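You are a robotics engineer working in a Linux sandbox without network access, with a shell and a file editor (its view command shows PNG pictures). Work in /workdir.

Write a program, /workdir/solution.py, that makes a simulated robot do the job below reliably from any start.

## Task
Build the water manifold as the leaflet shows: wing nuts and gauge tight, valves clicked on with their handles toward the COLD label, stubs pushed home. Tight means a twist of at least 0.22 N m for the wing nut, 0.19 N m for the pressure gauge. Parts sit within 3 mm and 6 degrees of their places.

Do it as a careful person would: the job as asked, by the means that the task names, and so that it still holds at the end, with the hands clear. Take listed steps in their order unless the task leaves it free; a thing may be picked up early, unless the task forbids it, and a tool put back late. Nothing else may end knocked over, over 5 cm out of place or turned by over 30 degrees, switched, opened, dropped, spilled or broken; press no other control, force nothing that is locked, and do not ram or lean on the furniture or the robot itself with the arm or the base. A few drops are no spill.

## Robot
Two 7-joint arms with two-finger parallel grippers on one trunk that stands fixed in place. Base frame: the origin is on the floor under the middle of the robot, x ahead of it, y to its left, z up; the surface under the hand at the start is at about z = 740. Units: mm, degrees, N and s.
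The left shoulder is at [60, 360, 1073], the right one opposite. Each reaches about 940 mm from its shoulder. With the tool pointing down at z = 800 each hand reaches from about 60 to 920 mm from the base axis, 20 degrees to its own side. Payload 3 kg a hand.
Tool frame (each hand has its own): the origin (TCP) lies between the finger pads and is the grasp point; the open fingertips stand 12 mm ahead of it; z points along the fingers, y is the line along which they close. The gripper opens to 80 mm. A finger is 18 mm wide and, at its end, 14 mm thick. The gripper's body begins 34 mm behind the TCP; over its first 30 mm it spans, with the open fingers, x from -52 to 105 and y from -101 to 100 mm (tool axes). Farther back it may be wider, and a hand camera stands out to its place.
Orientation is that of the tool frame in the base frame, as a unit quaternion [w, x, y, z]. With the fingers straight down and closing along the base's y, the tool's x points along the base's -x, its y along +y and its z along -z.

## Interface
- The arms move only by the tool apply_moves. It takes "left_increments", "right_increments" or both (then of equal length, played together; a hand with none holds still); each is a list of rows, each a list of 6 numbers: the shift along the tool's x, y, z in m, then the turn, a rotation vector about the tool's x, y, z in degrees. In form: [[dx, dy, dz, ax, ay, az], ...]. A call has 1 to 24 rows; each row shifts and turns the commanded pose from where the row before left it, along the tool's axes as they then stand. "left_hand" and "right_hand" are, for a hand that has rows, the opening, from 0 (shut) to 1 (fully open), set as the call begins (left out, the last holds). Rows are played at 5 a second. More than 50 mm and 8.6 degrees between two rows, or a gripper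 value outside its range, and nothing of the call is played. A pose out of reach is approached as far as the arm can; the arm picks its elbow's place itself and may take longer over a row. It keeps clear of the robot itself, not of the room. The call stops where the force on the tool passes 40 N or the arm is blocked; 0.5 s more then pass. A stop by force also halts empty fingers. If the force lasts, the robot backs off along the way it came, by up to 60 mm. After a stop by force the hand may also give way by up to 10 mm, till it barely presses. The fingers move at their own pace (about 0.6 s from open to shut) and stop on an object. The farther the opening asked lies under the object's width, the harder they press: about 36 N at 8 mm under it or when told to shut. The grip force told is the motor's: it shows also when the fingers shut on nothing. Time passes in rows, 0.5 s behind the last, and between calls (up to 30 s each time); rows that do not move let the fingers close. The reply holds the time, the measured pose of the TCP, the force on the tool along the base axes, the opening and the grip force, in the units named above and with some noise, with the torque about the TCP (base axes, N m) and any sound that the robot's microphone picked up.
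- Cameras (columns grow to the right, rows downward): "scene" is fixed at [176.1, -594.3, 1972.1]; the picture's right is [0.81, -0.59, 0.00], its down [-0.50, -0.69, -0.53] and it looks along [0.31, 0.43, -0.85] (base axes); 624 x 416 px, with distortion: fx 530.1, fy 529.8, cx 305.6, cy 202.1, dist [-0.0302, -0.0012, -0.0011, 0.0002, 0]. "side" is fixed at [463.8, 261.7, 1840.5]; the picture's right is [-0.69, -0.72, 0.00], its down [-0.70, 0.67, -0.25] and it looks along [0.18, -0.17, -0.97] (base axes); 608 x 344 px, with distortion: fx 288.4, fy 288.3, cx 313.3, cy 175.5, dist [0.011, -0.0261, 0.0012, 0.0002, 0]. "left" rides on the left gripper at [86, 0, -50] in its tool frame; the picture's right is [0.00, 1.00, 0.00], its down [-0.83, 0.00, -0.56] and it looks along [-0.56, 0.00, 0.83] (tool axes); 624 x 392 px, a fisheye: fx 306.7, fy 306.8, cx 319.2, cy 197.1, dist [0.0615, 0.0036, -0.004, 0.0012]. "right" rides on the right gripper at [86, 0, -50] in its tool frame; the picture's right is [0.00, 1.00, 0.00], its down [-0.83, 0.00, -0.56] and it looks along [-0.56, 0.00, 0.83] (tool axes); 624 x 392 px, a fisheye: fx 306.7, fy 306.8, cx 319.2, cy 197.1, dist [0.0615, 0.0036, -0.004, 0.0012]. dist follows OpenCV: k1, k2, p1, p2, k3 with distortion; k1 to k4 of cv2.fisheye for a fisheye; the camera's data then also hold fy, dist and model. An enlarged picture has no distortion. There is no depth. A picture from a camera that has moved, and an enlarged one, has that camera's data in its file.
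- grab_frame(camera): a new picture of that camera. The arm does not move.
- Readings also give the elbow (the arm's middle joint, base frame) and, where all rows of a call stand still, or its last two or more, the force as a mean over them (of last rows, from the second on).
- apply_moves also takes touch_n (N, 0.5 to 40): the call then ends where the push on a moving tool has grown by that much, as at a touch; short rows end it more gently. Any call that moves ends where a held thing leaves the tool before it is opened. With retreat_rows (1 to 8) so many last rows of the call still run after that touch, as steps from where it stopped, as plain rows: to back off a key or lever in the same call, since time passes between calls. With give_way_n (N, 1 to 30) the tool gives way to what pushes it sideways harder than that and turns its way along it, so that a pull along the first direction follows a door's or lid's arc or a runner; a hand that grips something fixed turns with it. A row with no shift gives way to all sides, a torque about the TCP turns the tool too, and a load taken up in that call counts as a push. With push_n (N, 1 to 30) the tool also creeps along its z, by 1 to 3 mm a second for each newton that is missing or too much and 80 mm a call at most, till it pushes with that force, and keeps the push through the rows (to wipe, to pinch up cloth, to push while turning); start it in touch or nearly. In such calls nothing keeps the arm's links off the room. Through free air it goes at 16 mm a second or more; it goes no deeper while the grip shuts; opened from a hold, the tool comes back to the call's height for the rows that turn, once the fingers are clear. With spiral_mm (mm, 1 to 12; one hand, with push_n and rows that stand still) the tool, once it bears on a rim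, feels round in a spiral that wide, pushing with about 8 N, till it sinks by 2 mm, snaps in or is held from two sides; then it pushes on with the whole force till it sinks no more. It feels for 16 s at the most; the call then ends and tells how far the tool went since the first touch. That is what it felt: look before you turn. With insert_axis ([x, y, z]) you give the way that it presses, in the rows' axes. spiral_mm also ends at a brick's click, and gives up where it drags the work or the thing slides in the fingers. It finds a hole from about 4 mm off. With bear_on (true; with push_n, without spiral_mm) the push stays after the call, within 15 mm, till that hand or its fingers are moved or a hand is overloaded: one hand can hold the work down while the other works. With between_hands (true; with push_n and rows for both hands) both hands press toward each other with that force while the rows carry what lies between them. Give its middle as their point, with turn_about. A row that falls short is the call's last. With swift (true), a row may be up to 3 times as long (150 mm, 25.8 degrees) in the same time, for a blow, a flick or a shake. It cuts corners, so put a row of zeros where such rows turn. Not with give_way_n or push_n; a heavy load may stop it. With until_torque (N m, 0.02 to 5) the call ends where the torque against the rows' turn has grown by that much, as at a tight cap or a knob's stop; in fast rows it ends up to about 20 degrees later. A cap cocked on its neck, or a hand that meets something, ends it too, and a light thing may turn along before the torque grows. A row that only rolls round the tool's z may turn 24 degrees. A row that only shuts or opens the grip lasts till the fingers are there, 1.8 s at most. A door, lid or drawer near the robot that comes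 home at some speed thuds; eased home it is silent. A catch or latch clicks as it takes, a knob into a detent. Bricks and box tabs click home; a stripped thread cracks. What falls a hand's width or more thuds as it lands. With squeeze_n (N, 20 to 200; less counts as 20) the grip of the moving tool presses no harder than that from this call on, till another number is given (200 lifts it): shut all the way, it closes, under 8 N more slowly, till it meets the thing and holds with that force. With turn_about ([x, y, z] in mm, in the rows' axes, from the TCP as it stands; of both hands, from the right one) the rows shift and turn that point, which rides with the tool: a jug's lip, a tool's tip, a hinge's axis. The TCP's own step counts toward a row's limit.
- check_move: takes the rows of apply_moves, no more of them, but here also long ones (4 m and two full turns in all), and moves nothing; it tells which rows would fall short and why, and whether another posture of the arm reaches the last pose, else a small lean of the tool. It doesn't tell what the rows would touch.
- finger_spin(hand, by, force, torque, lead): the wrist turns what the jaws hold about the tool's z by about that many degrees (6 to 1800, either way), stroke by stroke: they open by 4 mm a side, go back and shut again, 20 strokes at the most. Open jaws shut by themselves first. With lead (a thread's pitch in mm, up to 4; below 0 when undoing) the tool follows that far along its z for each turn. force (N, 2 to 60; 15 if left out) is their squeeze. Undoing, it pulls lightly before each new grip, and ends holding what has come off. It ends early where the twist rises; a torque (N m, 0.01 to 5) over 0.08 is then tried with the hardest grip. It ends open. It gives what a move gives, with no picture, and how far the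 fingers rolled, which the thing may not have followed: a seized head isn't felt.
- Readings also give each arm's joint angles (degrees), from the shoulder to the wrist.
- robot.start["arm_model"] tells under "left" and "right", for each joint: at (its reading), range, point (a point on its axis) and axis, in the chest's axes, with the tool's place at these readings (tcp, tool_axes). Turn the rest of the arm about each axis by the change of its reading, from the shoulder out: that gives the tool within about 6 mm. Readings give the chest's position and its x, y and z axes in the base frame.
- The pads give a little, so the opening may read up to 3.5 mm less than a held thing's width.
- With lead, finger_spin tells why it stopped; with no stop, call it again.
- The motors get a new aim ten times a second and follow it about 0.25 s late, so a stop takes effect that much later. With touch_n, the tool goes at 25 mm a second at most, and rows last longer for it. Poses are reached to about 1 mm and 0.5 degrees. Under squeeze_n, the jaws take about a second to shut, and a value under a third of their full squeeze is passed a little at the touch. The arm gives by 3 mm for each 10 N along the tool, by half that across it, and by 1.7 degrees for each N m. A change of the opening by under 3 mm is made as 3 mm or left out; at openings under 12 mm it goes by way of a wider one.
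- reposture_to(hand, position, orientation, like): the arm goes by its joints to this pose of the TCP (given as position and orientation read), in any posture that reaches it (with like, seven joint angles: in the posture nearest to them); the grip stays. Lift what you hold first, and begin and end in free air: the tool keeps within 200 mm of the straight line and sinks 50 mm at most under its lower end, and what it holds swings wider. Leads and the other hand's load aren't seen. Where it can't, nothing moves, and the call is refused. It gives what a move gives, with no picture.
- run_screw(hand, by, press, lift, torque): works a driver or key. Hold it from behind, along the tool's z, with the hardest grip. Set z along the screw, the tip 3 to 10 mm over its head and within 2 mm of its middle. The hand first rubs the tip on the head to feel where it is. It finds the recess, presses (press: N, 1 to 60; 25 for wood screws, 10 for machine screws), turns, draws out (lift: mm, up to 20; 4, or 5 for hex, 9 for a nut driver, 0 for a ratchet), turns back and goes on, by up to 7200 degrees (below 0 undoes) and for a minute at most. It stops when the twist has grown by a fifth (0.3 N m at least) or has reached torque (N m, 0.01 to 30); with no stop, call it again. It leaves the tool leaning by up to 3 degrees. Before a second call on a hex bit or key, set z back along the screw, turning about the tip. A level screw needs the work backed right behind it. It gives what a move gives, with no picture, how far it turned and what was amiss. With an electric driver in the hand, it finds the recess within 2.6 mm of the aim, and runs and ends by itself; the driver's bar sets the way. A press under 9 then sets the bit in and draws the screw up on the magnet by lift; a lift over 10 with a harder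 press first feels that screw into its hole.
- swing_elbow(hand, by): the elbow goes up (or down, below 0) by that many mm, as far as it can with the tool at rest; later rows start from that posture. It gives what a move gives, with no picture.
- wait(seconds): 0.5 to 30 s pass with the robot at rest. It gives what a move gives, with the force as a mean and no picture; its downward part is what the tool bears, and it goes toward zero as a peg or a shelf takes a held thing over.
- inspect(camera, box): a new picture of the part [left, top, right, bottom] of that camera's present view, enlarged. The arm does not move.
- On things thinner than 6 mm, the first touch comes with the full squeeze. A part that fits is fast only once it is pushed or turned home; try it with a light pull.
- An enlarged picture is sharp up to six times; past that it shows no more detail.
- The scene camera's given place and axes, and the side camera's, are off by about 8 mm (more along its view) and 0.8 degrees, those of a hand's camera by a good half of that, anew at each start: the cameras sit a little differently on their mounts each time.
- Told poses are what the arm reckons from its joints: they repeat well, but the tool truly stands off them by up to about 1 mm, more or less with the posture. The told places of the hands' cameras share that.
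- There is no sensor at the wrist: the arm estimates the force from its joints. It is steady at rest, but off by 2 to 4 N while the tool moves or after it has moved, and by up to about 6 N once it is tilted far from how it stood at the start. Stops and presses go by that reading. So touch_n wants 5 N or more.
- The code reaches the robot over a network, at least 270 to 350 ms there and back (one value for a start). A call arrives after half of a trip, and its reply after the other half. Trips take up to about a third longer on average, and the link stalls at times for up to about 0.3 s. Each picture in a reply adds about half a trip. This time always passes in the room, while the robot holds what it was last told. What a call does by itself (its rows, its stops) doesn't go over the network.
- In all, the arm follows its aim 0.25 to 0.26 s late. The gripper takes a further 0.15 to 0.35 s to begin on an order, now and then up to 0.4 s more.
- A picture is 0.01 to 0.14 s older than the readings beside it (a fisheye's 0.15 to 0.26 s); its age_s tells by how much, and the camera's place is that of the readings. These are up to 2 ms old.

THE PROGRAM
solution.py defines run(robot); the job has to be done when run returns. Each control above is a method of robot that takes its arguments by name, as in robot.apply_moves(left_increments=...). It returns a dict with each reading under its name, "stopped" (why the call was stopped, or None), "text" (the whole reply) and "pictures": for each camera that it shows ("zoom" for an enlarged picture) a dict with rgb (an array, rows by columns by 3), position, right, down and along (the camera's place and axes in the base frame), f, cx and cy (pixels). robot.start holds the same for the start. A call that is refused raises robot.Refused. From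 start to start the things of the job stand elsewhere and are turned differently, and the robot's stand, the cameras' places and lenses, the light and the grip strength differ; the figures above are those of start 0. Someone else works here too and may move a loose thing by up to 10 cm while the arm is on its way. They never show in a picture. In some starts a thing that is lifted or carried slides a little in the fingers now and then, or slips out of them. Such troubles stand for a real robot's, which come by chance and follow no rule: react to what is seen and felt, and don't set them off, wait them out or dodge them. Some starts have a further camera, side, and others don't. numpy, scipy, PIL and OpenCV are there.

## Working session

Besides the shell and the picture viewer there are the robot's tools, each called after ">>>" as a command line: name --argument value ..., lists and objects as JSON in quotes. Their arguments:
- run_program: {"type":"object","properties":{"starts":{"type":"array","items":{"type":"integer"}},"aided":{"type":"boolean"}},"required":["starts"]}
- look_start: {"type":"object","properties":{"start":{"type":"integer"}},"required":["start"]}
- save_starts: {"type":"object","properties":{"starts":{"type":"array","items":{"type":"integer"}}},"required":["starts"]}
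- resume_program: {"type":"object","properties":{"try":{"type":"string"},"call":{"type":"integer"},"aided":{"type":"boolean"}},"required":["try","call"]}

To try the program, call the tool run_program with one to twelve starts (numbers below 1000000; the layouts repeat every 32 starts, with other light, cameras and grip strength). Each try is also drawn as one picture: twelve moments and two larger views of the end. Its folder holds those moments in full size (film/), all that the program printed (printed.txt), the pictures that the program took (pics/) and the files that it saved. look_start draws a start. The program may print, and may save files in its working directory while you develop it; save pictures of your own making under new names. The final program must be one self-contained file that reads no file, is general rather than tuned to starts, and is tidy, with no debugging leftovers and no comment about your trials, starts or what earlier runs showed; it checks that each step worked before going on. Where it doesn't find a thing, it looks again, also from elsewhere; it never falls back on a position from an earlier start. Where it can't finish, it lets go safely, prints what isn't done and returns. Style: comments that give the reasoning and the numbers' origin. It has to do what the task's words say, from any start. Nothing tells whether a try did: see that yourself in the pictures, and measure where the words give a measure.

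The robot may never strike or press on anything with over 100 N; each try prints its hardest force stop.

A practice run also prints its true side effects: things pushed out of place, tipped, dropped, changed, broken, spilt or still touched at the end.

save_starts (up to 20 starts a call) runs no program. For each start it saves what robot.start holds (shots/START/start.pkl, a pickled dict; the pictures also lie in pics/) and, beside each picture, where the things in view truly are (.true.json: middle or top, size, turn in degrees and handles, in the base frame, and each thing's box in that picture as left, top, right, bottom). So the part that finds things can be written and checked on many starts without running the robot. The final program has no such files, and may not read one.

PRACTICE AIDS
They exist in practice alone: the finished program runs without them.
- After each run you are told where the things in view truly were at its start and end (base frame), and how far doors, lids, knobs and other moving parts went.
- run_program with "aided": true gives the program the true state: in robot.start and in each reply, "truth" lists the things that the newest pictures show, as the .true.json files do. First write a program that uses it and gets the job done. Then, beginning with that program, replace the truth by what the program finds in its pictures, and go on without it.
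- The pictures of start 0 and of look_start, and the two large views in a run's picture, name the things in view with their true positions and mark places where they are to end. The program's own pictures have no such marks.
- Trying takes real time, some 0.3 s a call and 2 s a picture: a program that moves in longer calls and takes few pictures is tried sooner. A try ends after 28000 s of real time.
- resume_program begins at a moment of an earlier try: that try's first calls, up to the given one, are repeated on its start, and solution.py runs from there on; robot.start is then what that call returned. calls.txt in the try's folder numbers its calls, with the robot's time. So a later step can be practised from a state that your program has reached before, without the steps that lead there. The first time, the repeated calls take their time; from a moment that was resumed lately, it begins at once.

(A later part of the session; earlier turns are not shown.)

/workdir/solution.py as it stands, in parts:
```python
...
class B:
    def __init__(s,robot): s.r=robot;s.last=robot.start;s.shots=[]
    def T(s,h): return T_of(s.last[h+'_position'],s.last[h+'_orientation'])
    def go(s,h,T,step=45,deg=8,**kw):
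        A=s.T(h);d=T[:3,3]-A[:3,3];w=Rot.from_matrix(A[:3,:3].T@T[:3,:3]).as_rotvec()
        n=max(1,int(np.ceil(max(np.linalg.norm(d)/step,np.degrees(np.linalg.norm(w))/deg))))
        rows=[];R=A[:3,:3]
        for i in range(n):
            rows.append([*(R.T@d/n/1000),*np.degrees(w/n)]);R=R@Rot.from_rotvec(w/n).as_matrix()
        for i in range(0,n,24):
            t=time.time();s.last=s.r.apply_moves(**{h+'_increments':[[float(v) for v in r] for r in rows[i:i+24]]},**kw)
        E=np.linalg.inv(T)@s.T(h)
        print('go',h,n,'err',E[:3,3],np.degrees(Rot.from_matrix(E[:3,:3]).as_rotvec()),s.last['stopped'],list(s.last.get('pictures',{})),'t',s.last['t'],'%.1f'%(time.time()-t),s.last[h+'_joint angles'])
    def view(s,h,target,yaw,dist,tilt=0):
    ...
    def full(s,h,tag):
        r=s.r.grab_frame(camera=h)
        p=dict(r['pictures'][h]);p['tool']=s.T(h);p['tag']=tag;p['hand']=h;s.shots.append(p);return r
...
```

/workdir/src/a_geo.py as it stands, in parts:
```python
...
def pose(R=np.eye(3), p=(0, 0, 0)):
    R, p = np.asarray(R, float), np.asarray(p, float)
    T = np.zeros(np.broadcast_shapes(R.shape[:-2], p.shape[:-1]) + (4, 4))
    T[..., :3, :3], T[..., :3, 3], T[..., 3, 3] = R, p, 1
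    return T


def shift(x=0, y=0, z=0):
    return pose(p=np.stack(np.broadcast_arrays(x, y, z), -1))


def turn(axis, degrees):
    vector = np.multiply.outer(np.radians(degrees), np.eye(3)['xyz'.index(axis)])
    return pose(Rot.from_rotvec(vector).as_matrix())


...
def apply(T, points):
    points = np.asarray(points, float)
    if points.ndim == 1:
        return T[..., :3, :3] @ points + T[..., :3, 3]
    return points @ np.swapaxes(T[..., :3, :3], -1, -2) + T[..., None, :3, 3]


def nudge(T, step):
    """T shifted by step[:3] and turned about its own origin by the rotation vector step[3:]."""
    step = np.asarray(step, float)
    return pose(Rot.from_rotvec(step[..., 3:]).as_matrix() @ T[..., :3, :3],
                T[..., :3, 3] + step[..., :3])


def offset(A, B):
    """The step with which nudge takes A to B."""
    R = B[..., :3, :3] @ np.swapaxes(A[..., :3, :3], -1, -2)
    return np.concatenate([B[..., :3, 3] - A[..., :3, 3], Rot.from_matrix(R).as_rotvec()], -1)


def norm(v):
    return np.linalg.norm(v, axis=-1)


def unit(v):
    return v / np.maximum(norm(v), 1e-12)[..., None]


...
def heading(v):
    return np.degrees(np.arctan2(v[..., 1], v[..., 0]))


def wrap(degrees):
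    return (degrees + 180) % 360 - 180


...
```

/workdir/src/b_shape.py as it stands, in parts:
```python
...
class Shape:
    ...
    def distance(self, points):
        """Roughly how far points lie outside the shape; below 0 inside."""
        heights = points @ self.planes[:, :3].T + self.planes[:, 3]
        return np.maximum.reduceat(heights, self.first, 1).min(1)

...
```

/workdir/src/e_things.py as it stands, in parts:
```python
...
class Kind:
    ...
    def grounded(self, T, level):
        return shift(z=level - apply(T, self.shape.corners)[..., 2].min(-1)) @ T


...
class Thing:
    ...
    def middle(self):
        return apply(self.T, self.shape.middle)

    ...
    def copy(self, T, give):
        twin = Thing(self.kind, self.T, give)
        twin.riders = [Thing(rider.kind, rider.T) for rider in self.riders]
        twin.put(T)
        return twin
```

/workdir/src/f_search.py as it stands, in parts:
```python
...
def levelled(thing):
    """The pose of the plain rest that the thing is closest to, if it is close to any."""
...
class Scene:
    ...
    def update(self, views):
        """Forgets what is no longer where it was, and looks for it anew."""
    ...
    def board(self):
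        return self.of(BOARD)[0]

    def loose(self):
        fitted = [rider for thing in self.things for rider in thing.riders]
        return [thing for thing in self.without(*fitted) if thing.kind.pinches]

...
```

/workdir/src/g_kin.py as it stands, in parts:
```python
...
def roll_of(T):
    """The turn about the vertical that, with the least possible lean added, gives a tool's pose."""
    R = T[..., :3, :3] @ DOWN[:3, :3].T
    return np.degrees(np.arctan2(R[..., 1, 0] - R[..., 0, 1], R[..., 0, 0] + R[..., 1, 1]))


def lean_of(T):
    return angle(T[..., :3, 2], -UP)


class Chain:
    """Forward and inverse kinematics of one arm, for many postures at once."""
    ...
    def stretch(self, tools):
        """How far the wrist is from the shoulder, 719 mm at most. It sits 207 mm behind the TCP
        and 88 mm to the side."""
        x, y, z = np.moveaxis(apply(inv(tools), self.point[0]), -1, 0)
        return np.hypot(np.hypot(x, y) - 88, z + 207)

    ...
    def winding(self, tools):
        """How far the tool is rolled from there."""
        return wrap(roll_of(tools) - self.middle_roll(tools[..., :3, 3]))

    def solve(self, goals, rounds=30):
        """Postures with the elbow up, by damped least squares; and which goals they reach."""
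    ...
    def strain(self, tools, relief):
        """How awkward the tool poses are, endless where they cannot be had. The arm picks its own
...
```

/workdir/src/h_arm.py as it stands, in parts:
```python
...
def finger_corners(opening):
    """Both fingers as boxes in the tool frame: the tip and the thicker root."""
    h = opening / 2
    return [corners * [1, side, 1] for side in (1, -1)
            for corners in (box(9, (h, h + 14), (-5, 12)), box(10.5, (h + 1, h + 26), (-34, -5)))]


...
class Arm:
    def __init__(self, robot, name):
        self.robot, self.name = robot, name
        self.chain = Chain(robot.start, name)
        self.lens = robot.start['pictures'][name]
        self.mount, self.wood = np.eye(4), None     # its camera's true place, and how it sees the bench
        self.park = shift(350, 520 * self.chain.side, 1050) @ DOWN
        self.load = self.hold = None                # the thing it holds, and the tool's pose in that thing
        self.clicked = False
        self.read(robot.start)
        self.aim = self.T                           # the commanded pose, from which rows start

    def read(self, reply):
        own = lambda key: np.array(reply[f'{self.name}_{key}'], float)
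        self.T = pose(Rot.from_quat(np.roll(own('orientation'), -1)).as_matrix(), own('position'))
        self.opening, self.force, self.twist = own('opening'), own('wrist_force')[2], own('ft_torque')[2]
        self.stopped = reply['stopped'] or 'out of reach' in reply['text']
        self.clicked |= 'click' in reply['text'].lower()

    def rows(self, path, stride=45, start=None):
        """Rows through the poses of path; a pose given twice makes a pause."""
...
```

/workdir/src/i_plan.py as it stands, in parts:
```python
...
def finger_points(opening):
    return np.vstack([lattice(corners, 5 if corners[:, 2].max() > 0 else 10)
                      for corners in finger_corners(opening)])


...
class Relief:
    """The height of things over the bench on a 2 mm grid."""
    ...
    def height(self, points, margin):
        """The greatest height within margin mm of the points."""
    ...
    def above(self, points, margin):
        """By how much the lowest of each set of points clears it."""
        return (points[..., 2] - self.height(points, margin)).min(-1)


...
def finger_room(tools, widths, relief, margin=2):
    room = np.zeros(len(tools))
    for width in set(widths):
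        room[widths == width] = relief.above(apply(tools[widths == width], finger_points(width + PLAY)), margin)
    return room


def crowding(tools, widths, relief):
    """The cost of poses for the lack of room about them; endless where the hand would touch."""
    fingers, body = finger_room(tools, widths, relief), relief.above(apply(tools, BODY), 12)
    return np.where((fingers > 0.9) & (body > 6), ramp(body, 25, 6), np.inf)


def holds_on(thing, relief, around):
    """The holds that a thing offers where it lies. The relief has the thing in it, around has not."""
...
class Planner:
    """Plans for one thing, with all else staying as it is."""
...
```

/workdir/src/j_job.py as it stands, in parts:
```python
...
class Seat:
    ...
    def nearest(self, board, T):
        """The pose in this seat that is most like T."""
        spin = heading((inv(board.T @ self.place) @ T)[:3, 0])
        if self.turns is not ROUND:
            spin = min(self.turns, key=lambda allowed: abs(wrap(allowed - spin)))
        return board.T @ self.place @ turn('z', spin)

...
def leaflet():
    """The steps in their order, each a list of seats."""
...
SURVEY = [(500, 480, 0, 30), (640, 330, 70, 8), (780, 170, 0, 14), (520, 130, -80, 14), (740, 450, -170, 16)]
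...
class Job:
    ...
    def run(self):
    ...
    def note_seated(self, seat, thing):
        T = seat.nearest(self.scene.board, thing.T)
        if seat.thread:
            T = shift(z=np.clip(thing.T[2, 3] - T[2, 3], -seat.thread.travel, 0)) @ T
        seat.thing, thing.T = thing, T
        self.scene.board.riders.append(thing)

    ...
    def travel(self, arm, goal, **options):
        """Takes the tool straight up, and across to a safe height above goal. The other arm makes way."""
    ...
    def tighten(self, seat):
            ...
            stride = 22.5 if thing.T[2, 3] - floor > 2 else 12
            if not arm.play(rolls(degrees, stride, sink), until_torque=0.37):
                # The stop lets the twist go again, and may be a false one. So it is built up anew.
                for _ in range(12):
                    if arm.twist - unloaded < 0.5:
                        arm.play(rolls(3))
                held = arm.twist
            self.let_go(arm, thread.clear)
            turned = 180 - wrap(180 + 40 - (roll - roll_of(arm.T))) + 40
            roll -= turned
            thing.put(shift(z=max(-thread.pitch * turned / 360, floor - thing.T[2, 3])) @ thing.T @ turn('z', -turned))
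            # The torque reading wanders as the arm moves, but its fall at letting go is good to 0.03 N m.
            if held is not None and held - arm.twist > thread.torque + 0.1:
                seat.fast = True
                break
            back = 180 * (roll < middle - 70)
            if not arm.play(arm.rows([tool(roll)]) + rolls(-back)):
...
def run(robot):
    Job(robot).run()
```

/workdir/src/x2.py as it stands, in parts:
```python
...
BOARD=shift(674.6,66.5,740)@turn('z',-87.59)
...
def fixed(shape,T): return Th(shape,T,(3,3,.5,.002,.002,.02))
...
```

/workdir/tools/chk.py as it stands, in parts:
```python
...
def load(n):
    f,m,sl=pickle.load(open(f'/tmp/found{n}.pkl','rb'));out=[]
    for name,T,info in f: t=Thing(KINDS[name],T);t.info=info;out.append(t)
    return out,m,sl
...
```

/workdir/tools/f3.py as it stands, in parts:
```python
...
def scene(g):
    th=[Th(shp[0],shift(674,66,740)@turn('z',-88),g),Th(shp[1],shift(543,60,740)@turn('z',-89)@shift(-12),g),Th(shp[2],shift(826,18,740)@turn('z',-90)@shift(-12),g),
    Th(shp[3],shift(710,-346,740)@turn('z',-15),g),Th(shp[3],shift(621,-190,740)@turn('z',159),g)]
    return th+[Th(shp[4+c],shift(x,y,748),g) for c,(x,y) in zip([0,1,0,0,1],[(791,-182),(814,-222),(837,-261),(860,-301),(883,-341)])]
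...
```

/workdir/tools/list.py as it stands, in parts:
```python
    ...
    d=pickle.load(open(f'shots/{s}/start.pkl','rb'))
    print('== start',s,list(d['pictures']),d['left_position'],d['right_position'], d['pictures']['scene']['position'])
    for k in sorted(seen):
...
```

```bash
cd /workdir; python3 - <<'E'
p='/workdir/src/j_job.py';s=open(p).read()
s=s.replace("turned = 180 - wrap(180 + 40 - (roll - roll_of(arm.T))) + 40","turned = 120 + wrap(roll - roll_of(arm.T) - 120)")
open(p,'w').write(s)
E
cat > tools/fake.py <<'E'
# offline fake robot: kinematic, crude contact, ray-cast pictures.  env: TROUBLE=seed, SURVEY=1, VERB=1, STEPS=a:b
__name__='x';exec(open('/workdir/tools/chk.py').read())
import traceback
RGB=np.array([[205,178,138],[175,135,35],[195,42,40],[36,80,172],[30,30,32],[142,141,138],[0,0,0],[105,100,92]],np.float32)
LIGHT=unit(np.array([.3,.2,1.]))
_pl={}
def planes_of(h):
    if id(h) not in _pl: _pl[id(h)]=(h,np.unique(h.equations.round(5),axis=0))
    return _pl[id(h)][1]
FH={}
def render(cam,f,things,tool,opening,rng):
    N=624;u=(np.arange(N)-311.5)/f;D=(np.stack(np.broadcast_arrays(u[None],u[:,None],1.),-1)@cam[:3,:3].T).astype(np.float32);o=cam[:3,3]
    Z=np.where(D[...,2]<0,(TABLE-o[2])/np.minimum(D[...,2],-1e-6),1e6).astype(np.float32);P=o+D*Z[...,None]
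    on=(P[...,0]>290)&(P[...,0]<1200)&(np.abs(P[...,1])<680)
    im=np.where(on[...,None],RGB[0]*(1+.02*np.sin(P[...,1:2]/3+np.sin(P[...,:1]/40))),np.float32([150,148,145])).astype(np.float32)
    items=[(t.T,h,c) for t in things for h,(_,c) in zip(t.shape.hulls,t.shape.pieces)]
    k=round(float(opening),1)
    if k not in FH: FH[k]=[ConvexHull(c) for c in finger_corners(k)]
    items+=[(tool,h,BLACK if i%2==0 else GREY) for i,h in enumerate(FH[k])]
    ci=inv(cam)
    for T,h,c in items:
        L=apply(ci@T,h.points)
        if L[:,2].max()<5: continue
        if L[:,2].min()<5: a,b=np.zeros(2,int),np.full(2,N)
        else:
            uv=f*L[:,:2]/L[:,2:]+311.5;a=np.clip(uv.min(0),0,N).astype(int);b=np.clip(uv.max(0)+2,0,N).astype(int)
        if (b<=a).any(): continue
        pl=(planes_of(h)@inv(T));s=(slice(a[1],b[1]),slice(a[0],b[0]));d=D[s].reshape(-1,3)
        r=d@pl[:,:3].T.astype(np.float32);h0=(pl[:,:3]@o+pl[:,3]).astype(np.float32);r[np.abs(r)<1e-7]=1e-7;t=-h0/r
        en=np.where(r<0,t,-1);i=en.argmax(1);en=en[np.arange(len(i)),i];lv=np.where(r>0,t,1e7).min(1)
        hit=((en<lv)&(en>5)&(en<Z[s].ravel())).reshape(Z[s].shape)
        n=pl[i,:3].reshape(hit.shape+(3,))[hit];Z[s][hit]=en.reshape(hit.shape)[hit]
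        im[s][hit]=RGB[c]*(.62+.38*np.maximum(n@LIGHT,-.3))[:,None]
    im=cv2.GaussianBlur(im,(0,0),.9)+rng.normal(0,1.5,im.shape)
    return np.clip(im,0,255).astype(np.uint8)
class Fake:
    class Refused(Exception): pass
    def __init__(s,n,trouble):
        s.start=pickle.load(open(f'/workdir/shots/{n}/start.pkl','rb'));s.things=load(n)[0];s.rng=np.random.default_rng(n+100*trouble);s.trouble=trouble
        for t in s.things:
            if t.kind.pinches and t.info[0] is False and levelled(t) is not None and abs(levelled(t)[2,3]-t.T[2,3])<1.5 and norm(offset(levelled(t),t.T)[3:])<.1: t.T=levelled(t)
        s.board=[t for t in s.things if t.kind is BOARD][0];s.seats=[x for st in leaflet() for x in st];s.t=0;s.calls=0;s.pics=0;s.events=[];s.order=[]
        s.h={}
        for h in('left','right'):
            a=types.SimpleNamespace(chain=Chain(s.start,h),T=pose(Rot.from_quat(np.roll(s.start[h+'_orientation'],-1)).as_matrix(),s.start[h+'_position']),open=80.,ask=80.,load=None,G=None,twist=0.,fixed=None)
            a.C=a.T.copy();s.h[h]=a
        s.moved=0;s.drops=0;s.cpu=time.process_time()
    def ev(s,m):
        s.events.append(m)
        if VERB: print('   ! %.0f'%s.t,m)
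    def reply(s,stopped=None,text=''):
        r={'stopped':stopped,'text':text,'t':s.t}
        for h,a in s.h.items():
            T=nudge(a.T,np.r_[s.rng.normal(0,.2,3),s.rng.normal(0,.002,3)])
            r.update({h+'_position':T[:3,3],h+'_orientation':np.roll(Rot.from_matrix(T[:3,:3]).as_quat(),1),h+'_opening':a.open,h+'_wrist_force':np.zeros(3),h+'_ft_torque':np.r_[0,0,a.twist+s.rng.normal(0,.02)],h+'_joint angles':np.zeros(7)})
        s.cpu=time.process_time();return r
    def tick(s): s.t+=time.process_time()-s.cpu+.35;s.calls+=1
    def seat_of(s,t): return next((x for x in s.seats if x.thing is t),None)
    def aligned(s,t,T):
        for x in s.seats:
            if x.kind is t.kind and x.thing is None and (x.on is None or x.on.thing):
                G=x.nearest(s.board,T);m=offset(G,T)
                if norm(m[:2])<1.2 and np.degrees(norm(m[3:5]))<4 and abs(np.degrees(m[5]))<8 and m[2]<x.depth+6: return x,G,m[2]
    def contact(s,a,T):
        H=apply(T,np.vstack([BODY,finger_points(a.open)]))
        if H[:,2].min()<TABLE-.3: return 'hand-table'
        L=None
        if a.load:
            LT=T@a.G;al=s.aligned(a.load,LT)
            if al:
                if al[2]<0: return 'seat'
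            else:
                L=apply(LT,np.vstack([a.load.shape.skin[:500],a.load.shape.corners[::3]]))
                if L[:,2].min()<min(TABLE,a.low)-.2: return 'load-table'
        for t in s.things:
            if t is a.load or t is a.fixed: continue
            for P,w in((H,'hand'),(L,'load')):
                if P is None or (w=='load' and t in a.touching): continue
                P=P[norm(P-t.middle)<t.shape.radius]
                if len(P) and t.shape.distance(apply(inv(t.T),P)).min()<-.4: return w+'-'+t.kind.name
    def release(s,a,dropped=False):
        t=a.load;a.load=None;al=None if dropped else s.aligned(t,t.T)
        if al and al[2]<al[0].depth-1:
            x=al[0];t.T=al[1];x.thing=t;s.board.riders.append(t);s.order.append(x.name);x.fast=x.fast or getattr(t,'clicked',False);x.angle=0
            if not x.thread: s.ev('seated '+x.name) if VERB else None
            return
        low=apply(t.T,t.shape.corners)[:,2].min()-TABLE;T=Thing(t.kind,t.kind.grounded(t.T,TABLE));T=levelled(T)
        if low>4 or T is None or dropped:
            if not dropped: s.ev('FELL %s %.0f'%(t.kind.name,low))
            rest=t.kind.rests[s.rng.integers(len(t.kind.rests))];s.scatter(t,shift(*t.middle[:2],TABLE)@turn('z',s.rng.uniform(0,360))@rest,0)
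        else:
            if np.degrees(norm(offset(T,t.T)[3:]))>6: s.ev('TIPPED %s %.0f'%(t.kind.name,np.degrees(norm(offset(T,t.T)[3:]))))
            t.T=T
    def scatter(s,t,T,lo):
        R=Relief([x for x in s.things if x is not t and x not in t.riders])
        for k in range(300):
            d=s.rng.uniform(lo,100 if lo else 30+k);b=s.rng.uniform(0,7);U=shift(d*np.cos(b),d*np.sin(b))@T;P=apply(U,t.shape.skin[:300])
            if R.height(P,10).max()<=TABLE and P[:,0].min()>320 and P[:,0].max()<900 and np.abs(P[:,1]).max()<620: t.put(U);return True
    def grip(s,a,ask):
        if ask>a.open+.5:
            if a.load: s.release(a)
            a.fixed=None;a.twist=0;a.open=ask
            c=s.contact(a,a.T)
            if c: s.ev('OPEN INTO '+c)
            return
        if a.load or a.fixed: return
        for t in s.things:
            if norm(t.middle-a.T[:3,3])>t.shape.radius+15: continue
            P=apply(inv(a.T)@t.T,np.vstack([t.shape.skin,t.shape.edge]));P=P[(np.abs(P[:,0])<9)&(P[:,2]>-10)&(P[:,2]<12)&(np.abs(P[:,1])<a.open/2+1)]
            if len(P) and np.ptp(P[:,1])>ask:
                a.open=np.ptp(P[:,1])-1.2;x=s.seat_of(t)
                if x and (x.thread and x.angle>0 or x.thread and abs(a.T[2,2])>.999 or x.push and x.fast): a.fixed=t;return
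                if x: s.board.riders.remove(t);x.thing=None;s.ev('UNSEATED '+x.name)
                t.T=a.T@shift(y=-(P[:,1].max()+P[:,1].min())/2)@inv(a.T)@t.T;a.load=t;a.G=inv(a.T)@t.T;t.clicked=False
                P=apply(t.T,np.vstack([t.shape.skin[:500],t.shape.corners[::3]]));a.low=P[:,2].min();a.lifted=0
                a.touching=[o for o in s.things if o is not t and o.shape.distance(apply(inv(o.T),P[::2])).min()<0 ];a.z0=a.T[2,3];return
        a.open=ask
    def apply_moves(s,left_increments=None,right_increments=None,left_hand=None,right_hand=None,touch_n=None,until_torque=None,push_n=None,spiral_mm=None,insert_axis=None):
        s.tick();h='left' if left_increments is not None else 'right';a=s.h[h];rows=np.array(left_increments if h=='left' else right_increments,float);ask=left_hand if h=='left' else right_hand
        assert 1<=len(rows)<=24 and np.isfinite(rows).all()
        for r in rows: assert norm(r[:3])<=.05 and (norm(r[3:])<=8.6 or(norm(r[3:5])==0 and abs(r[5])<=24)),r
        if ask is not None:
            if abs(ask*80-a.ask)>1 and not rows[0].any(): s.t+=.7
            a.ask=ask*80;s.grip(a,ask*80)
        s.t+=.5;text=''
        if spiral_mm:
            s.ev('spiral');s.t+=5
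            for x in s.seats:
                if x.kind is a.load.kind and not x.thing:
                    m=offset(x.nearest(s.board,a.load.T),a.load.T)
                    if norm(m[:2])<4 and m[2]<x.depth+2: a.T=a.C=shift(*-m[:3])@a.T;a.load.T=a.T@a.G
            return s.reply()
        Cs=[a.C]
        for r in rows: Cs.append(Cs[-1]@nudge(np.eye(4),np.r_[1000*r[:3],np.radians(r[3:])]))
        if rows.any():
            q,ok=a.chain.solve(np.array(Cs));res=np.degrees(np.minimum(q-a.chain.lo,a.chain.hi-q))
            if not ok.all() or np.abs(np.diff(q[:,6])).max()>1:
                i=np.argmin(ok);s.ev('REACH %s %s stretch %.0f q %s'%(h,Cs[i][:3,3].round(),a.chain.stretch(Cs[i]),np.degrees(q[i]).round()));return s.reply(text='out of reach')
            s.minres=min(getattr(s,'minres',99),res.min())
        if s.trouble and not a.load and not touch_n and norm(rows[:,:3].sum(0))>.15 and s.pics>10 and s.moved<2 and s.rng.random()<.12:
            t=min((t for t in s.things if (t.kind.pinches or t is s.board) and not s.seat_of(t) and t.kind not in STUB.values()),key=lambda t:norm(t.middle-Cs[-1][:3,3]))
            if s.rng.random()<.25: t=s.board
            T=shift(*t.middle)@turn('z',s.rng.uniform(-20,20))@shift(*-t.middle)@t.T
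            if levelled(t) is not None and t.info and abs(t.kind.grounded(t.T,TABLE)[2,3]-t.T[2,3])<3 and s.scatter(t,T,30): s.moved+=1;s.ev('(moved %s)'%t.kind.name)
        for i,(A,B) in enumerate(zip(Cs,Cs[1:])):
            st=offset(A,B);d=norm(st[:3]);s.t+=max(.2,d/25) if touch_n else .2
            if not st.any(): continue
            n=int(np.ceil(max(d/(.7 if touch_n and d<3 else 3 if touch_n else 20),1)))
            if a.fixed and abs(rows[i,5])>0:
                x=s.seat_of(a.fixed);full=x.thread.travel/x.thread.pitch*360;go=min(rows[i,5],full+30-x.angle);x.angle+=go
                a.fixed.T=shift(z=-(min(x.angle,full)-min(x.angle-go,full))/360*x.thread.pitch)@a.fixed.T@turn('z',-go)
                a.twist=a.twist+.06*rows[i,5] if x.angle>full else 0;x.fast=x.fast or a.twist>.25;a.C=a.T=B
                if until_torque and a.twist>until_torque: a.twist=.1;return s.reply('torque')
                continue
            for k in range(1,n+1):
                T=nudge(A,st*k/n);c=s.contact(a,T)
                if c:
                    a.C=a.T
                    if not touch_n: s.ev('COLLISION %s %s'%(c,T[:3,3].round()))
                    elif c not in('seat','load-table') and touch_n<10: s.ev('touch '+c)
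                    if c=='seat' and touch_n and touch_n>15 and not a.load.clicked: a.load.clicked=True;text='sound: a click'
                    if c.startswith('hand') and touch_n and touch_n>15:
                        for x in s.seats:
                            if x.thing and norm((x.thing.T-T)[:2,3])<5: x.fast=True
                    return s.reply('force',text)
                a.C=a.T=T
                if a.load:
                    a.load.T=T@a.G
                    if T[2,3]>a.z0+40: a.touching=[];a.low=TABLE
            if a.load and s.trouble and not touch_n and d>25 and apply(a.load.T,a.load.shape.corners)[:,2].min()>TABLE+60:
                u=s.rng.random()
                if u<.02:
                    a.G=shift(*a.T[2,:3]*-s.rng.uniform(1,4))@turn('y',s.rng.uniform(-8,8))@a.G;a.load.T=a.T@a.G;s.ev('(slid %s)'%a.load.kind.name)
                elif u<.027 and s.drops<2:
                    s.drops+=1;s.ev('(dropped %s)'%a.load.kind.name);s.release(a,True);a.open=a.ask;return s.reply('thing left')
        return s.reply(None,text)
    def inspect(s,camera,box):
        s.tick();s.t+=.15;s.pics+=1;a=s.h[camera];L=s.start['pictures'][camera];b=np.array(box,float);assert b[0]>=0 and b[1]>=0 and b[2]<=624 and b[3]<=392,box
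        m=((b[:2]+b[2:])/2-[L['cx'],L['cy']])/L['f'];cam=a.T@CAMERA@pose(Rot.from_rotvec([-m[1],m[0],0]).as_matrix());f=312/np.tan((b[2]-b[0])/2/L['f'])
        rgb=render(cam,f,s.things,a.T,a.open,s.rng)
        if VERB: cv2.imwrite('/tmp/fp/%03d.png'%s.pics,rgb[...,::-1])
        s.cpu=time.process_time()
        return {'pictures':{'zoom':dict(rgb=rgb,position=cam[:3,3],right=cam[:3,0],down=cam[:3,1],along=cam[:3,2],f=f,cx=311.5,cy=311.5)}}
VERB=int(os.environ.get('VERB',0));os.makedirs('/tmp/fp',exist_ok=True)
def go(n):
    t0=time.time();R=Fake(n,int(os.environ.get('TROUBLE',0)));J=Job(R);log=[]
    if not os.environ.get('SURVEY'):
        J.scene.things=[Thing(t.kind,nudge(t.T,np.r_[R.rng.normal(0,.7,2),0,0,0,R.rng.normal(0,.01)])) for t in R.things];J.surveys=1;R.pics=10
        J.scene.bench=lambda x,y,m=0:(x>290+m)&(x<1200-m)&(np.abs(y)<680-m)
        for a in J.arms:
            a.wood=np.log(213/186),np.log(186/146);J.travel(a,a.park)
    pick=J.pick
    def logged(pl,m):
        m=pick(pl,m);w='%s%s:%d/%d%s'%(m.arm.name[0],m.thing.kind.name.split()[-1][:3],lean_of(m.thing.T@m.hold),lean_of(m.end@m.hold),'' if m.seat else '*');log.append(w)
        if VERB: print('%.0f'%R.t,w,'cost %.1f'%m.cost,'real %.0f'%(time.time()-t0))
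        return m
    J.pick=logged
    try: J.run()
    except Exception: traceback.print_exc(file=sys.stdout)
    print(n,'OK' if all(x.done for x in R.seats) else 'FAIL','t %.0f calls %d pics %d real %.0f minres %.0f'%(R.t,R.calls,R.pics,time.time()-t0,R.minres),' '.join(log),[e for e in R.events if not e.startswith('seated')],flush=True)
for n in map(int,sys.argv[1:]): go(n)
E
VERB=1 timeout 560 python3 tools/fake.py 0
```

```text
17 lman:0/0 cost 2.4 real 2
   ! 28 seated cold manifold
Setback: the fingers met something at the hot manifold
Setback: the fingers met something at the hot manifold
Setback: the fingers met something at the hot manifold
Setback: the fingers met something at the hot manifold
Setback: the fingers met something at the hot manifold
Setback: the fingers met something at the hot manifold
Setback: the fingers met something at the hot manifold
Not done: hot manifold, strap at the closed end, strap at the inlet end, wing nut at the closed end, wing nut at the inlet end, gauge, cold valve 1, cold valve 2, cold valve 3, hot valve 1, hot valve 2, cold stub 1, cold stub 2, cold stub 3, hot stub 1, hot stub 2
0 FAIL t 514 calls 204 pics 81 real 86 minres 0 lman:0/0 []
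```

```bash
cd /workdir; for f in $(ls runs/022_start0/pics/*.json | head -8); do cat $f | tr -d ' \n' | cut -c1-330; echo; done; grep -n inspect runs/022_start0/calls.txt | head -3
```

```text
{"position":[821.8,283.0,1015.9],"right":[0.0856,-0.964,0.2517],"down":[-0.9733,-0.1349,-0.1858],"along":[0.2131,-0.229,-0.9498],"f":601.5,"cx":293.8,"cy":158.1,"age_s":0.237}

{"position":[821.7,283.0,1015.8],"right":[0.0856,-0.964,0.2517],"down":[-0.9733,-0.1349,-0.1857],"along":[0.2131,-0.2291,-0.9498],"f":653.6,"cx":293.9,"cy":325.4,"age_s":0.249}

{"position":[388.1,318.4,895.5],"right":[0.3313,0.9435,0.0003],"down":[0.7782,-0.2734,0.5654],"along":[0.5335,-0.1872,-0.8248],"f":803.1,"cx":342.7,"cy":315.2,"age_s":0.231}

{"position":[625.9,227.7,922.3],"right":[0.9988,0.0482,0.0029],"down":[0.0383,-0.8255,0.563],"along":[0.0295,-0.5623,-0.8264],"f":646.3,"cx":305.6,"cy":227.2,"age_s":0.244}

{"position":[624.2,225.2,928.6],"right":[0.9988,0.0482,-0.004],"down":[0.0419,-0.8233,0.5661],"along":[0.024,-0.5656,-0.8243],"f":696.6,"cx":340.3,"cy":255.5,"age_s":0.256}

{"position":[727.9,389.6,890.9],"right":[-0.0027,1.0,0.0013],"down":[0.8261,0.0015,0.5636],"along":[0.5636,0.0027,-0.8261],"f":759.5,"cx":315.4,"cy":306.4,"age_s":0.227}

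{"position":[635.8,-99.5,916.8],"right":[-1.0,-0.0015,-0.0012],"down":[-0.002,0.8277,0.561],"along":[0.0001,0.561,-0.8277],"f":615.3,"cx":313.8,"cy":207.4,"age_s":0.23}

3:3 4.9 s inspect
16:16 24.3 s inspect
22:22 32.4 s inspect
```

```bash
cd /workdir; python3 - <<'E'
p='/workdir/tools/fake.py';s=open(p).read()
s=s.replace("def render(cam,f,things,tool,opening,rng):\n    N=624;u=(np.arange(N)-311.5)/f;D=(np.stack(np.broadcast_arrays(u[None],u[:,None],1.),-1)","def render(cam,f,cen,things,tool,opening,rng):\n    N=624;u=(np.arange(N)[:,None]-cen)/f;D=(np.stack(np.broadcast_arrays(u[None,:,0],u[:,1:],1.),-1)")
s=s.replace("uv=f*L[:,:2]/L[:,2:]+311.5","uv=f*L[:,:2]/L[:,2:]+cen")
s=s.replace("""        m=((b[:2]+b[2:])/2-[L['cx'],L['cy']])/L['f'];cam=a.T@CAMERA@pose(Rot.from_rotvec([-m[1],m[0],0]).as_matrix());f=312/np.tan((b[2]-b[0])/2/L['f'])
        rgb=render(cam,f,s.things""","""        m=np.tan((b.reshape(2,2)-[L['cx'],L['cy']])/L['f']);cam=a.T@CAMERA;f=624/(m[1]-m[0]).max();cen=311.5-f*m.mean(0)
        rgb=render(cam,f,cen,s.things""")
s=s.replace("cx=311.5,cy=311.5","cx=cen[0],cy=cen[1]")
s=s.replace("            s.minres=min(getattr(s,'minres',99),res.min())","            s.minres=min(getattr(s,'minres',99),res.min())\n            if res.min()<8: i=res.min(1).argmin();s.ev('LIMIT %s %s q %s'%(h,Cs[i][:3,3].round(),np.degrees(q[i]).round()))")
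open(p,'w').write(s)
E
VERB=1 timeout 560 python3 tools/fake.py 0
```

```text
17 lman:0/0 cost 2.4 real 2
   ! 28 seated cold manifold
41 lman:15/14 cost 6.6 real 8
   ! 53 seated hot manifold
71 rstr:19/19 cost 4.1 real 14
   ! 83 seated strap at the closed end
98 rstr:0/0 cost 1.6 real 19
   ! 111 seated strap at the inlet end
125 rnut:0/0* cost 12.2 real 27
   ! 147 REACH left [377. 373. 970.] stretch 210 q [ -1. -40.   1. 174. -10.  35. -41.]
Setback: the left hand was stopped on its way
   ! 205 REACH left [377. 373. 970.] stretch 210 q [ -1. -40.   1. 174. -10.  35. -41.]
Setback: the left hand was stopped on its way
   ! 222 LIMIT left [ 785.  473. 1080.] q [ -10.   25.    0.   87.    8.   54. -209.]
   ! 226 LIMIT left [ 785.  473. 1080.] q [ -10.   25.    0.   87.    8.   54. -209.]
   ! 247 LIMIT right [ 785. -473. 1080.] q [ -10.   25.    0.   87.    8.   54. -209.]
   ! 261 LIMIT right [ 785. -473. 1080.] q [ -10.   25.    0.   87.    8.   54. -209.]
   ! 268 REACH left [377. 373. 970.] stretch 210 q [ -1. -40.   1. 174. -10.  35. -41.]
Setback: the left hand was stopped on its way
   ! 328 REACH left [377. 373. 970.] stretch 210 q [ -1. -40.   1. 174. -10.  35. -41.]
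Setback: the left hand was stopped on its way
   ! 385 REACH left [377. 373. 970.] stretch 210 q [ -1. -40.   1. 174. -10.  35. -41.]
Setback: the left hand was stopped on its way
   ! 402 LIMIT left [ 785.  473. 1080.] q [ -10.   25.    0.   87.    8.   54. -209.]
   ! 406 LIMIT left [ 785.  473. 1080.] q [ -10.   25.    0.   87.    8.   54. -209.]
   ! 427 LIMIT right [ 785. -473. 1080.] q [ -10.   25.    0.   87.    8.   54. -209.]
   ! 440 LIMIT right [ 785. -473. 1080.] q [ -10.   25.    0.   87.    8.   54. -209.]
   ! 448 REACH left [377. 373. 970.] stretch 210 q [ -1. -40.   1. 174. -10.  35. -41.]
Setback: the left hand was stopped on its way
   ! 507 REACH left [377. 373. 970.] stretch 210 q [ -1. -40.   1. 174. -10.  35. -41.]
Setback: the left hand was stopped on its way
Not done: wing nut at the closed end, wing nut at the inlet end, gauge, cold valve 1, cold valve 2, cold valve 3, hot valve 1, hot valve 2, cold stub 1, cold stub 2, cold stub 3, hot stub 1, hot stub 2
0 FAIL t 512 calls 226 pics 88 real 97 minres 0 lman:0/0 lman:15/14 rstr:19/19 rstr:0/0 rnut:0/0* ['REACH left [377. 373. 970.] stretch 210 q [ -1. -40.   1. 174. -10.  35. -41.]', 'REACH left [377. 373. 970.] stretch 210 q [ -1. -40.   1. 174. -10.  35. -41.]', 'LIMIT left [ 785.  473. 1080.] q [ -10.   25.    0.   87.    8.   54. -209.]', 'LIMIT left [ 785.  473. 1080.] q [ -10.   25.    0.   87.    8.   54. -209.]', 'LIMIT right [ 785. -473. 1080.] q [ -10.   25.    0.   87.    8.   54. -209.]', 'LIMIT right [ 785. -473. 1080.] q [ -10.   25.    0.   87.    8.   54. -209.]', 'REACH left [377. 373. 970.] stretch 210 q [ -1. -40.   1. 174. -10.  35. -41.]', 'REACH left [377. 373. 970.] stretch 210 q [ -1. -40.   1. 174. -10.  35. -41.]', 'REACH left [377. 373. 970.] stretch 210 q [ -1. -40.   1.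 174. -10.  35. -41.]', 'LIMIT left [ 785.  473. 1080.] q [ -10.   25.    0.   87.    8.   54. -209.]', 'LIMIT left [ 785.  473. 1080.] q [ -10.   25.    0.   87.    8.   54. -209.]', 'LIMIT right [ 785. -473. 1080.] q [ -10.   25.    0.   87.    8.   54. -209.]', 'LIMIT right [ 785. -473. 1080.] q [ -10.   25.    0.   87.    8.   54. -209.]', 'REACH left [377. 373. 970.] stretch 210 q [ -1. -40.   1. 174. -10.  35. -41.]', 'REACH left [377. 373. 970.] stretch 210 q [ -1. -40.   1. 174. -10.  35. -41.]']
```

```bash
cd /workdir; cat > /tmp/p1.py <<'E'
import sys;a=sys.argv[1:];sys.argv=sys.argv[:1]
exec(open('/workdir/tools/fake.py').read())
def staged(n,k):
    R=Fake(n,0);J=Job(R);J.scene.things=[Thing(t.kind,t.T) for t in R.things];J.scene.bench=lambda x,y,m=0:(x>290+m)&(x<1200-m)&(np.abs(y)<680-m)
    for arm in J.arms: arm.aim=arm.park
    for seats in J.steps[:k]:
        for s in seats:
            t=[t for t in J.scene.loose() if t.kind is s.kind][0];t.T=J.scene.board.T@s.place@shift(z=-s.thread.travel if s.thread else 0);J.note_seated(s,t)
    return J
E
cat /tmp/p1.py - > /tmp/p2.py <<'E'
J=staged(0,2)
for t in J.scene.of(NUT):
    P=Planner(J.scene,J.arms,t,J.steps[2][1]);H=holds_on(t,Relief([t],P.around),P.around);print(t.middle,t.T[2,:3],len(H))
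    T=t.T@H.tools;G=P.goal@H.tools
    print(np.c_[H.widths,H.costs,lean_of(T),T[:,2,0],lean_of(G),H.tools[:,:3,3]][lean_of(G)<60])
E
python3 /tmp/p2.py
```

```text
[ 514.   -404.32  749.27] [ 0.  1. -0.] 34
[[43.6   2.55 35.    0.57 55.16  0.    7.72 17.  ]
 [43.6   3.03 40.    0.64 50.16  0.    7.71 17.  ]
 [43.6   3.61 45.    0.71 45.16  0.    7.58 17.  ]
 [43.6   4.2  50.    0.77 40.16  0.    7.34 17.  ]]
[ 516.55 -286.27  749.01] [-0.  1.  0.] 34
[[43.6   2.6  35.    0.57 55.16 -0.    7.99 17.  ]
 [43.6   3.08 40.    0.64 50.16 -0.    7.98 17.  ]
 [43.6   3.65 45.    0.71 45.16 -0.    7.85 17.  ]
 [43.6   4.25 50.    0.77 40.16 -0.    7.61 17.  ]]
```

```bash
cd /workdir; cat /tmp/p1.py - > /tmp/p2.py <<'E'
J=staged(0,2)
t=J.scene.of(NUT)[0]
P=Planner(J.scene,J.arms,t,J.steps[2][1]);H=holds_on(t,Relief([t],P.around),P.around)
H=H[lean_of(P.goal@H.tools)<46];T=t.T@H.tools;ch=J.arms[1].chain
print(ch.strain(T,P.around),np.degrees(ch.solve(T)[0]),ch.winding(T),ch.stretch(T),heading(T[:,:3,2]))
print(crowding(P.goal@H.tools,H.widths,Relief([Thing(NUT,P.goal)])))
E=P.goal@turn('z',ROUND)@H.tools[1]
print(np.c_[heading(E[:,:3,2]),finger_room(E,np.full(24,43.6),P.around),P.around.above(apply(E,BODY),12),ch.strain(E,P.around),ch.stretch(E),np.degrees(ch.solve(E)[0])].round())
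E
python3 /tmp/p2.py
```

```text
[inf inf] [[ -25.43   43.4    15.97  158.45   -0.51  -33.   -195.78]
 [ -29.87   46.04   18.5   160.6    -2.54  -33.   -198.9 ]] [138.72 138.72] [334.24 341.99] [-1.91 -1.91]
[0. 0.]
[[-178.   36.   29.   inf  753.   19.   85.   12.   16.    2.  117. -157.]
 [-163.   35.   29.   inf  763.   23.   84.    6.   15.   -1.  120. -171.]
 [-148.   23.   34.   inf  764.   28.   84.    0.   15.   -4.  120. -186.]
 [-133.   10.    9.   inf  755.   31.   84.   -6.   16.   -7.  118. -200.]
 [-118.   10.   -0.   inf  737.   35.   84.   -8.   17.  -12.  113. -209.]
 [-103.   10.   -0.   inf  711.   55.   80.  -53.   43.   22.   97.  119.]
 [ -88.   10.   29.   inf  680.   57.   66.  -36.   65.   -1.   78.  119.]
 [ -73.   10.  -14.   inf  644.   52.   55.  -23.   79.  -21.   64.  119.]
 [ -58.   10.  -14.   inf  608.   45.   48.  -13.   90.  -38.   54.  119.]
 [ -43.   10.   16.   inf  574.   42.   43.  -11.   98.  -51.   42.  117.]
 [ -28.   25.   29.   inf  545.   46.   41.  -18.  104.  -57.   27.  112.]
 [ -13.   42.   29.   inf  524.   55.   43.  -32.  108.  -58.    9.  104.]
 [   2.   35.   29.    1.  511.   61.   48.  -41.  113.  -39.  -10.   79.]
 [  17.   21.   29.   inf  506.   45.   43.  -22.  117.  -15.  -18.   33.]
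 [  33.   13.   38.   inf  506.   14.   42.   12.  118.    1.  -19.  -13.]
 [  48.   13.   38.    1.  510.   -8.   47.   37.  116.   20.  -12.  -57.]
 [  63.   10.   38.    0.  521.  -11.   48.   41.  112.   39.    1.  -89.]
 [  78.   10.   43.    0.  541.   -6.   44.   32.  106.   45.   19. -103.]
 [  93.   10.   50.    0.  569.   -1.   45.   24.  100.   41.   35. -111.]
 [ 108.   10.   48.    0.  603.    3.   48.   18.   92.   36.   50. -117.]
 [ 123.   10.   38.   inf  639.    6.   52.   15.   81.   30.   64. -123.]
 [ 138.   13.   38.   inf  674.    9.   59.   12.   67.   24.   78. -130.]
 [ 153.   18.   38.    3.  707.   12.   68.   11.   48.   18.   93. -137.]
 [ 167.   27.   38.   inf  733.   16.   85.   17.   18.    5.  112. -144.]]
```

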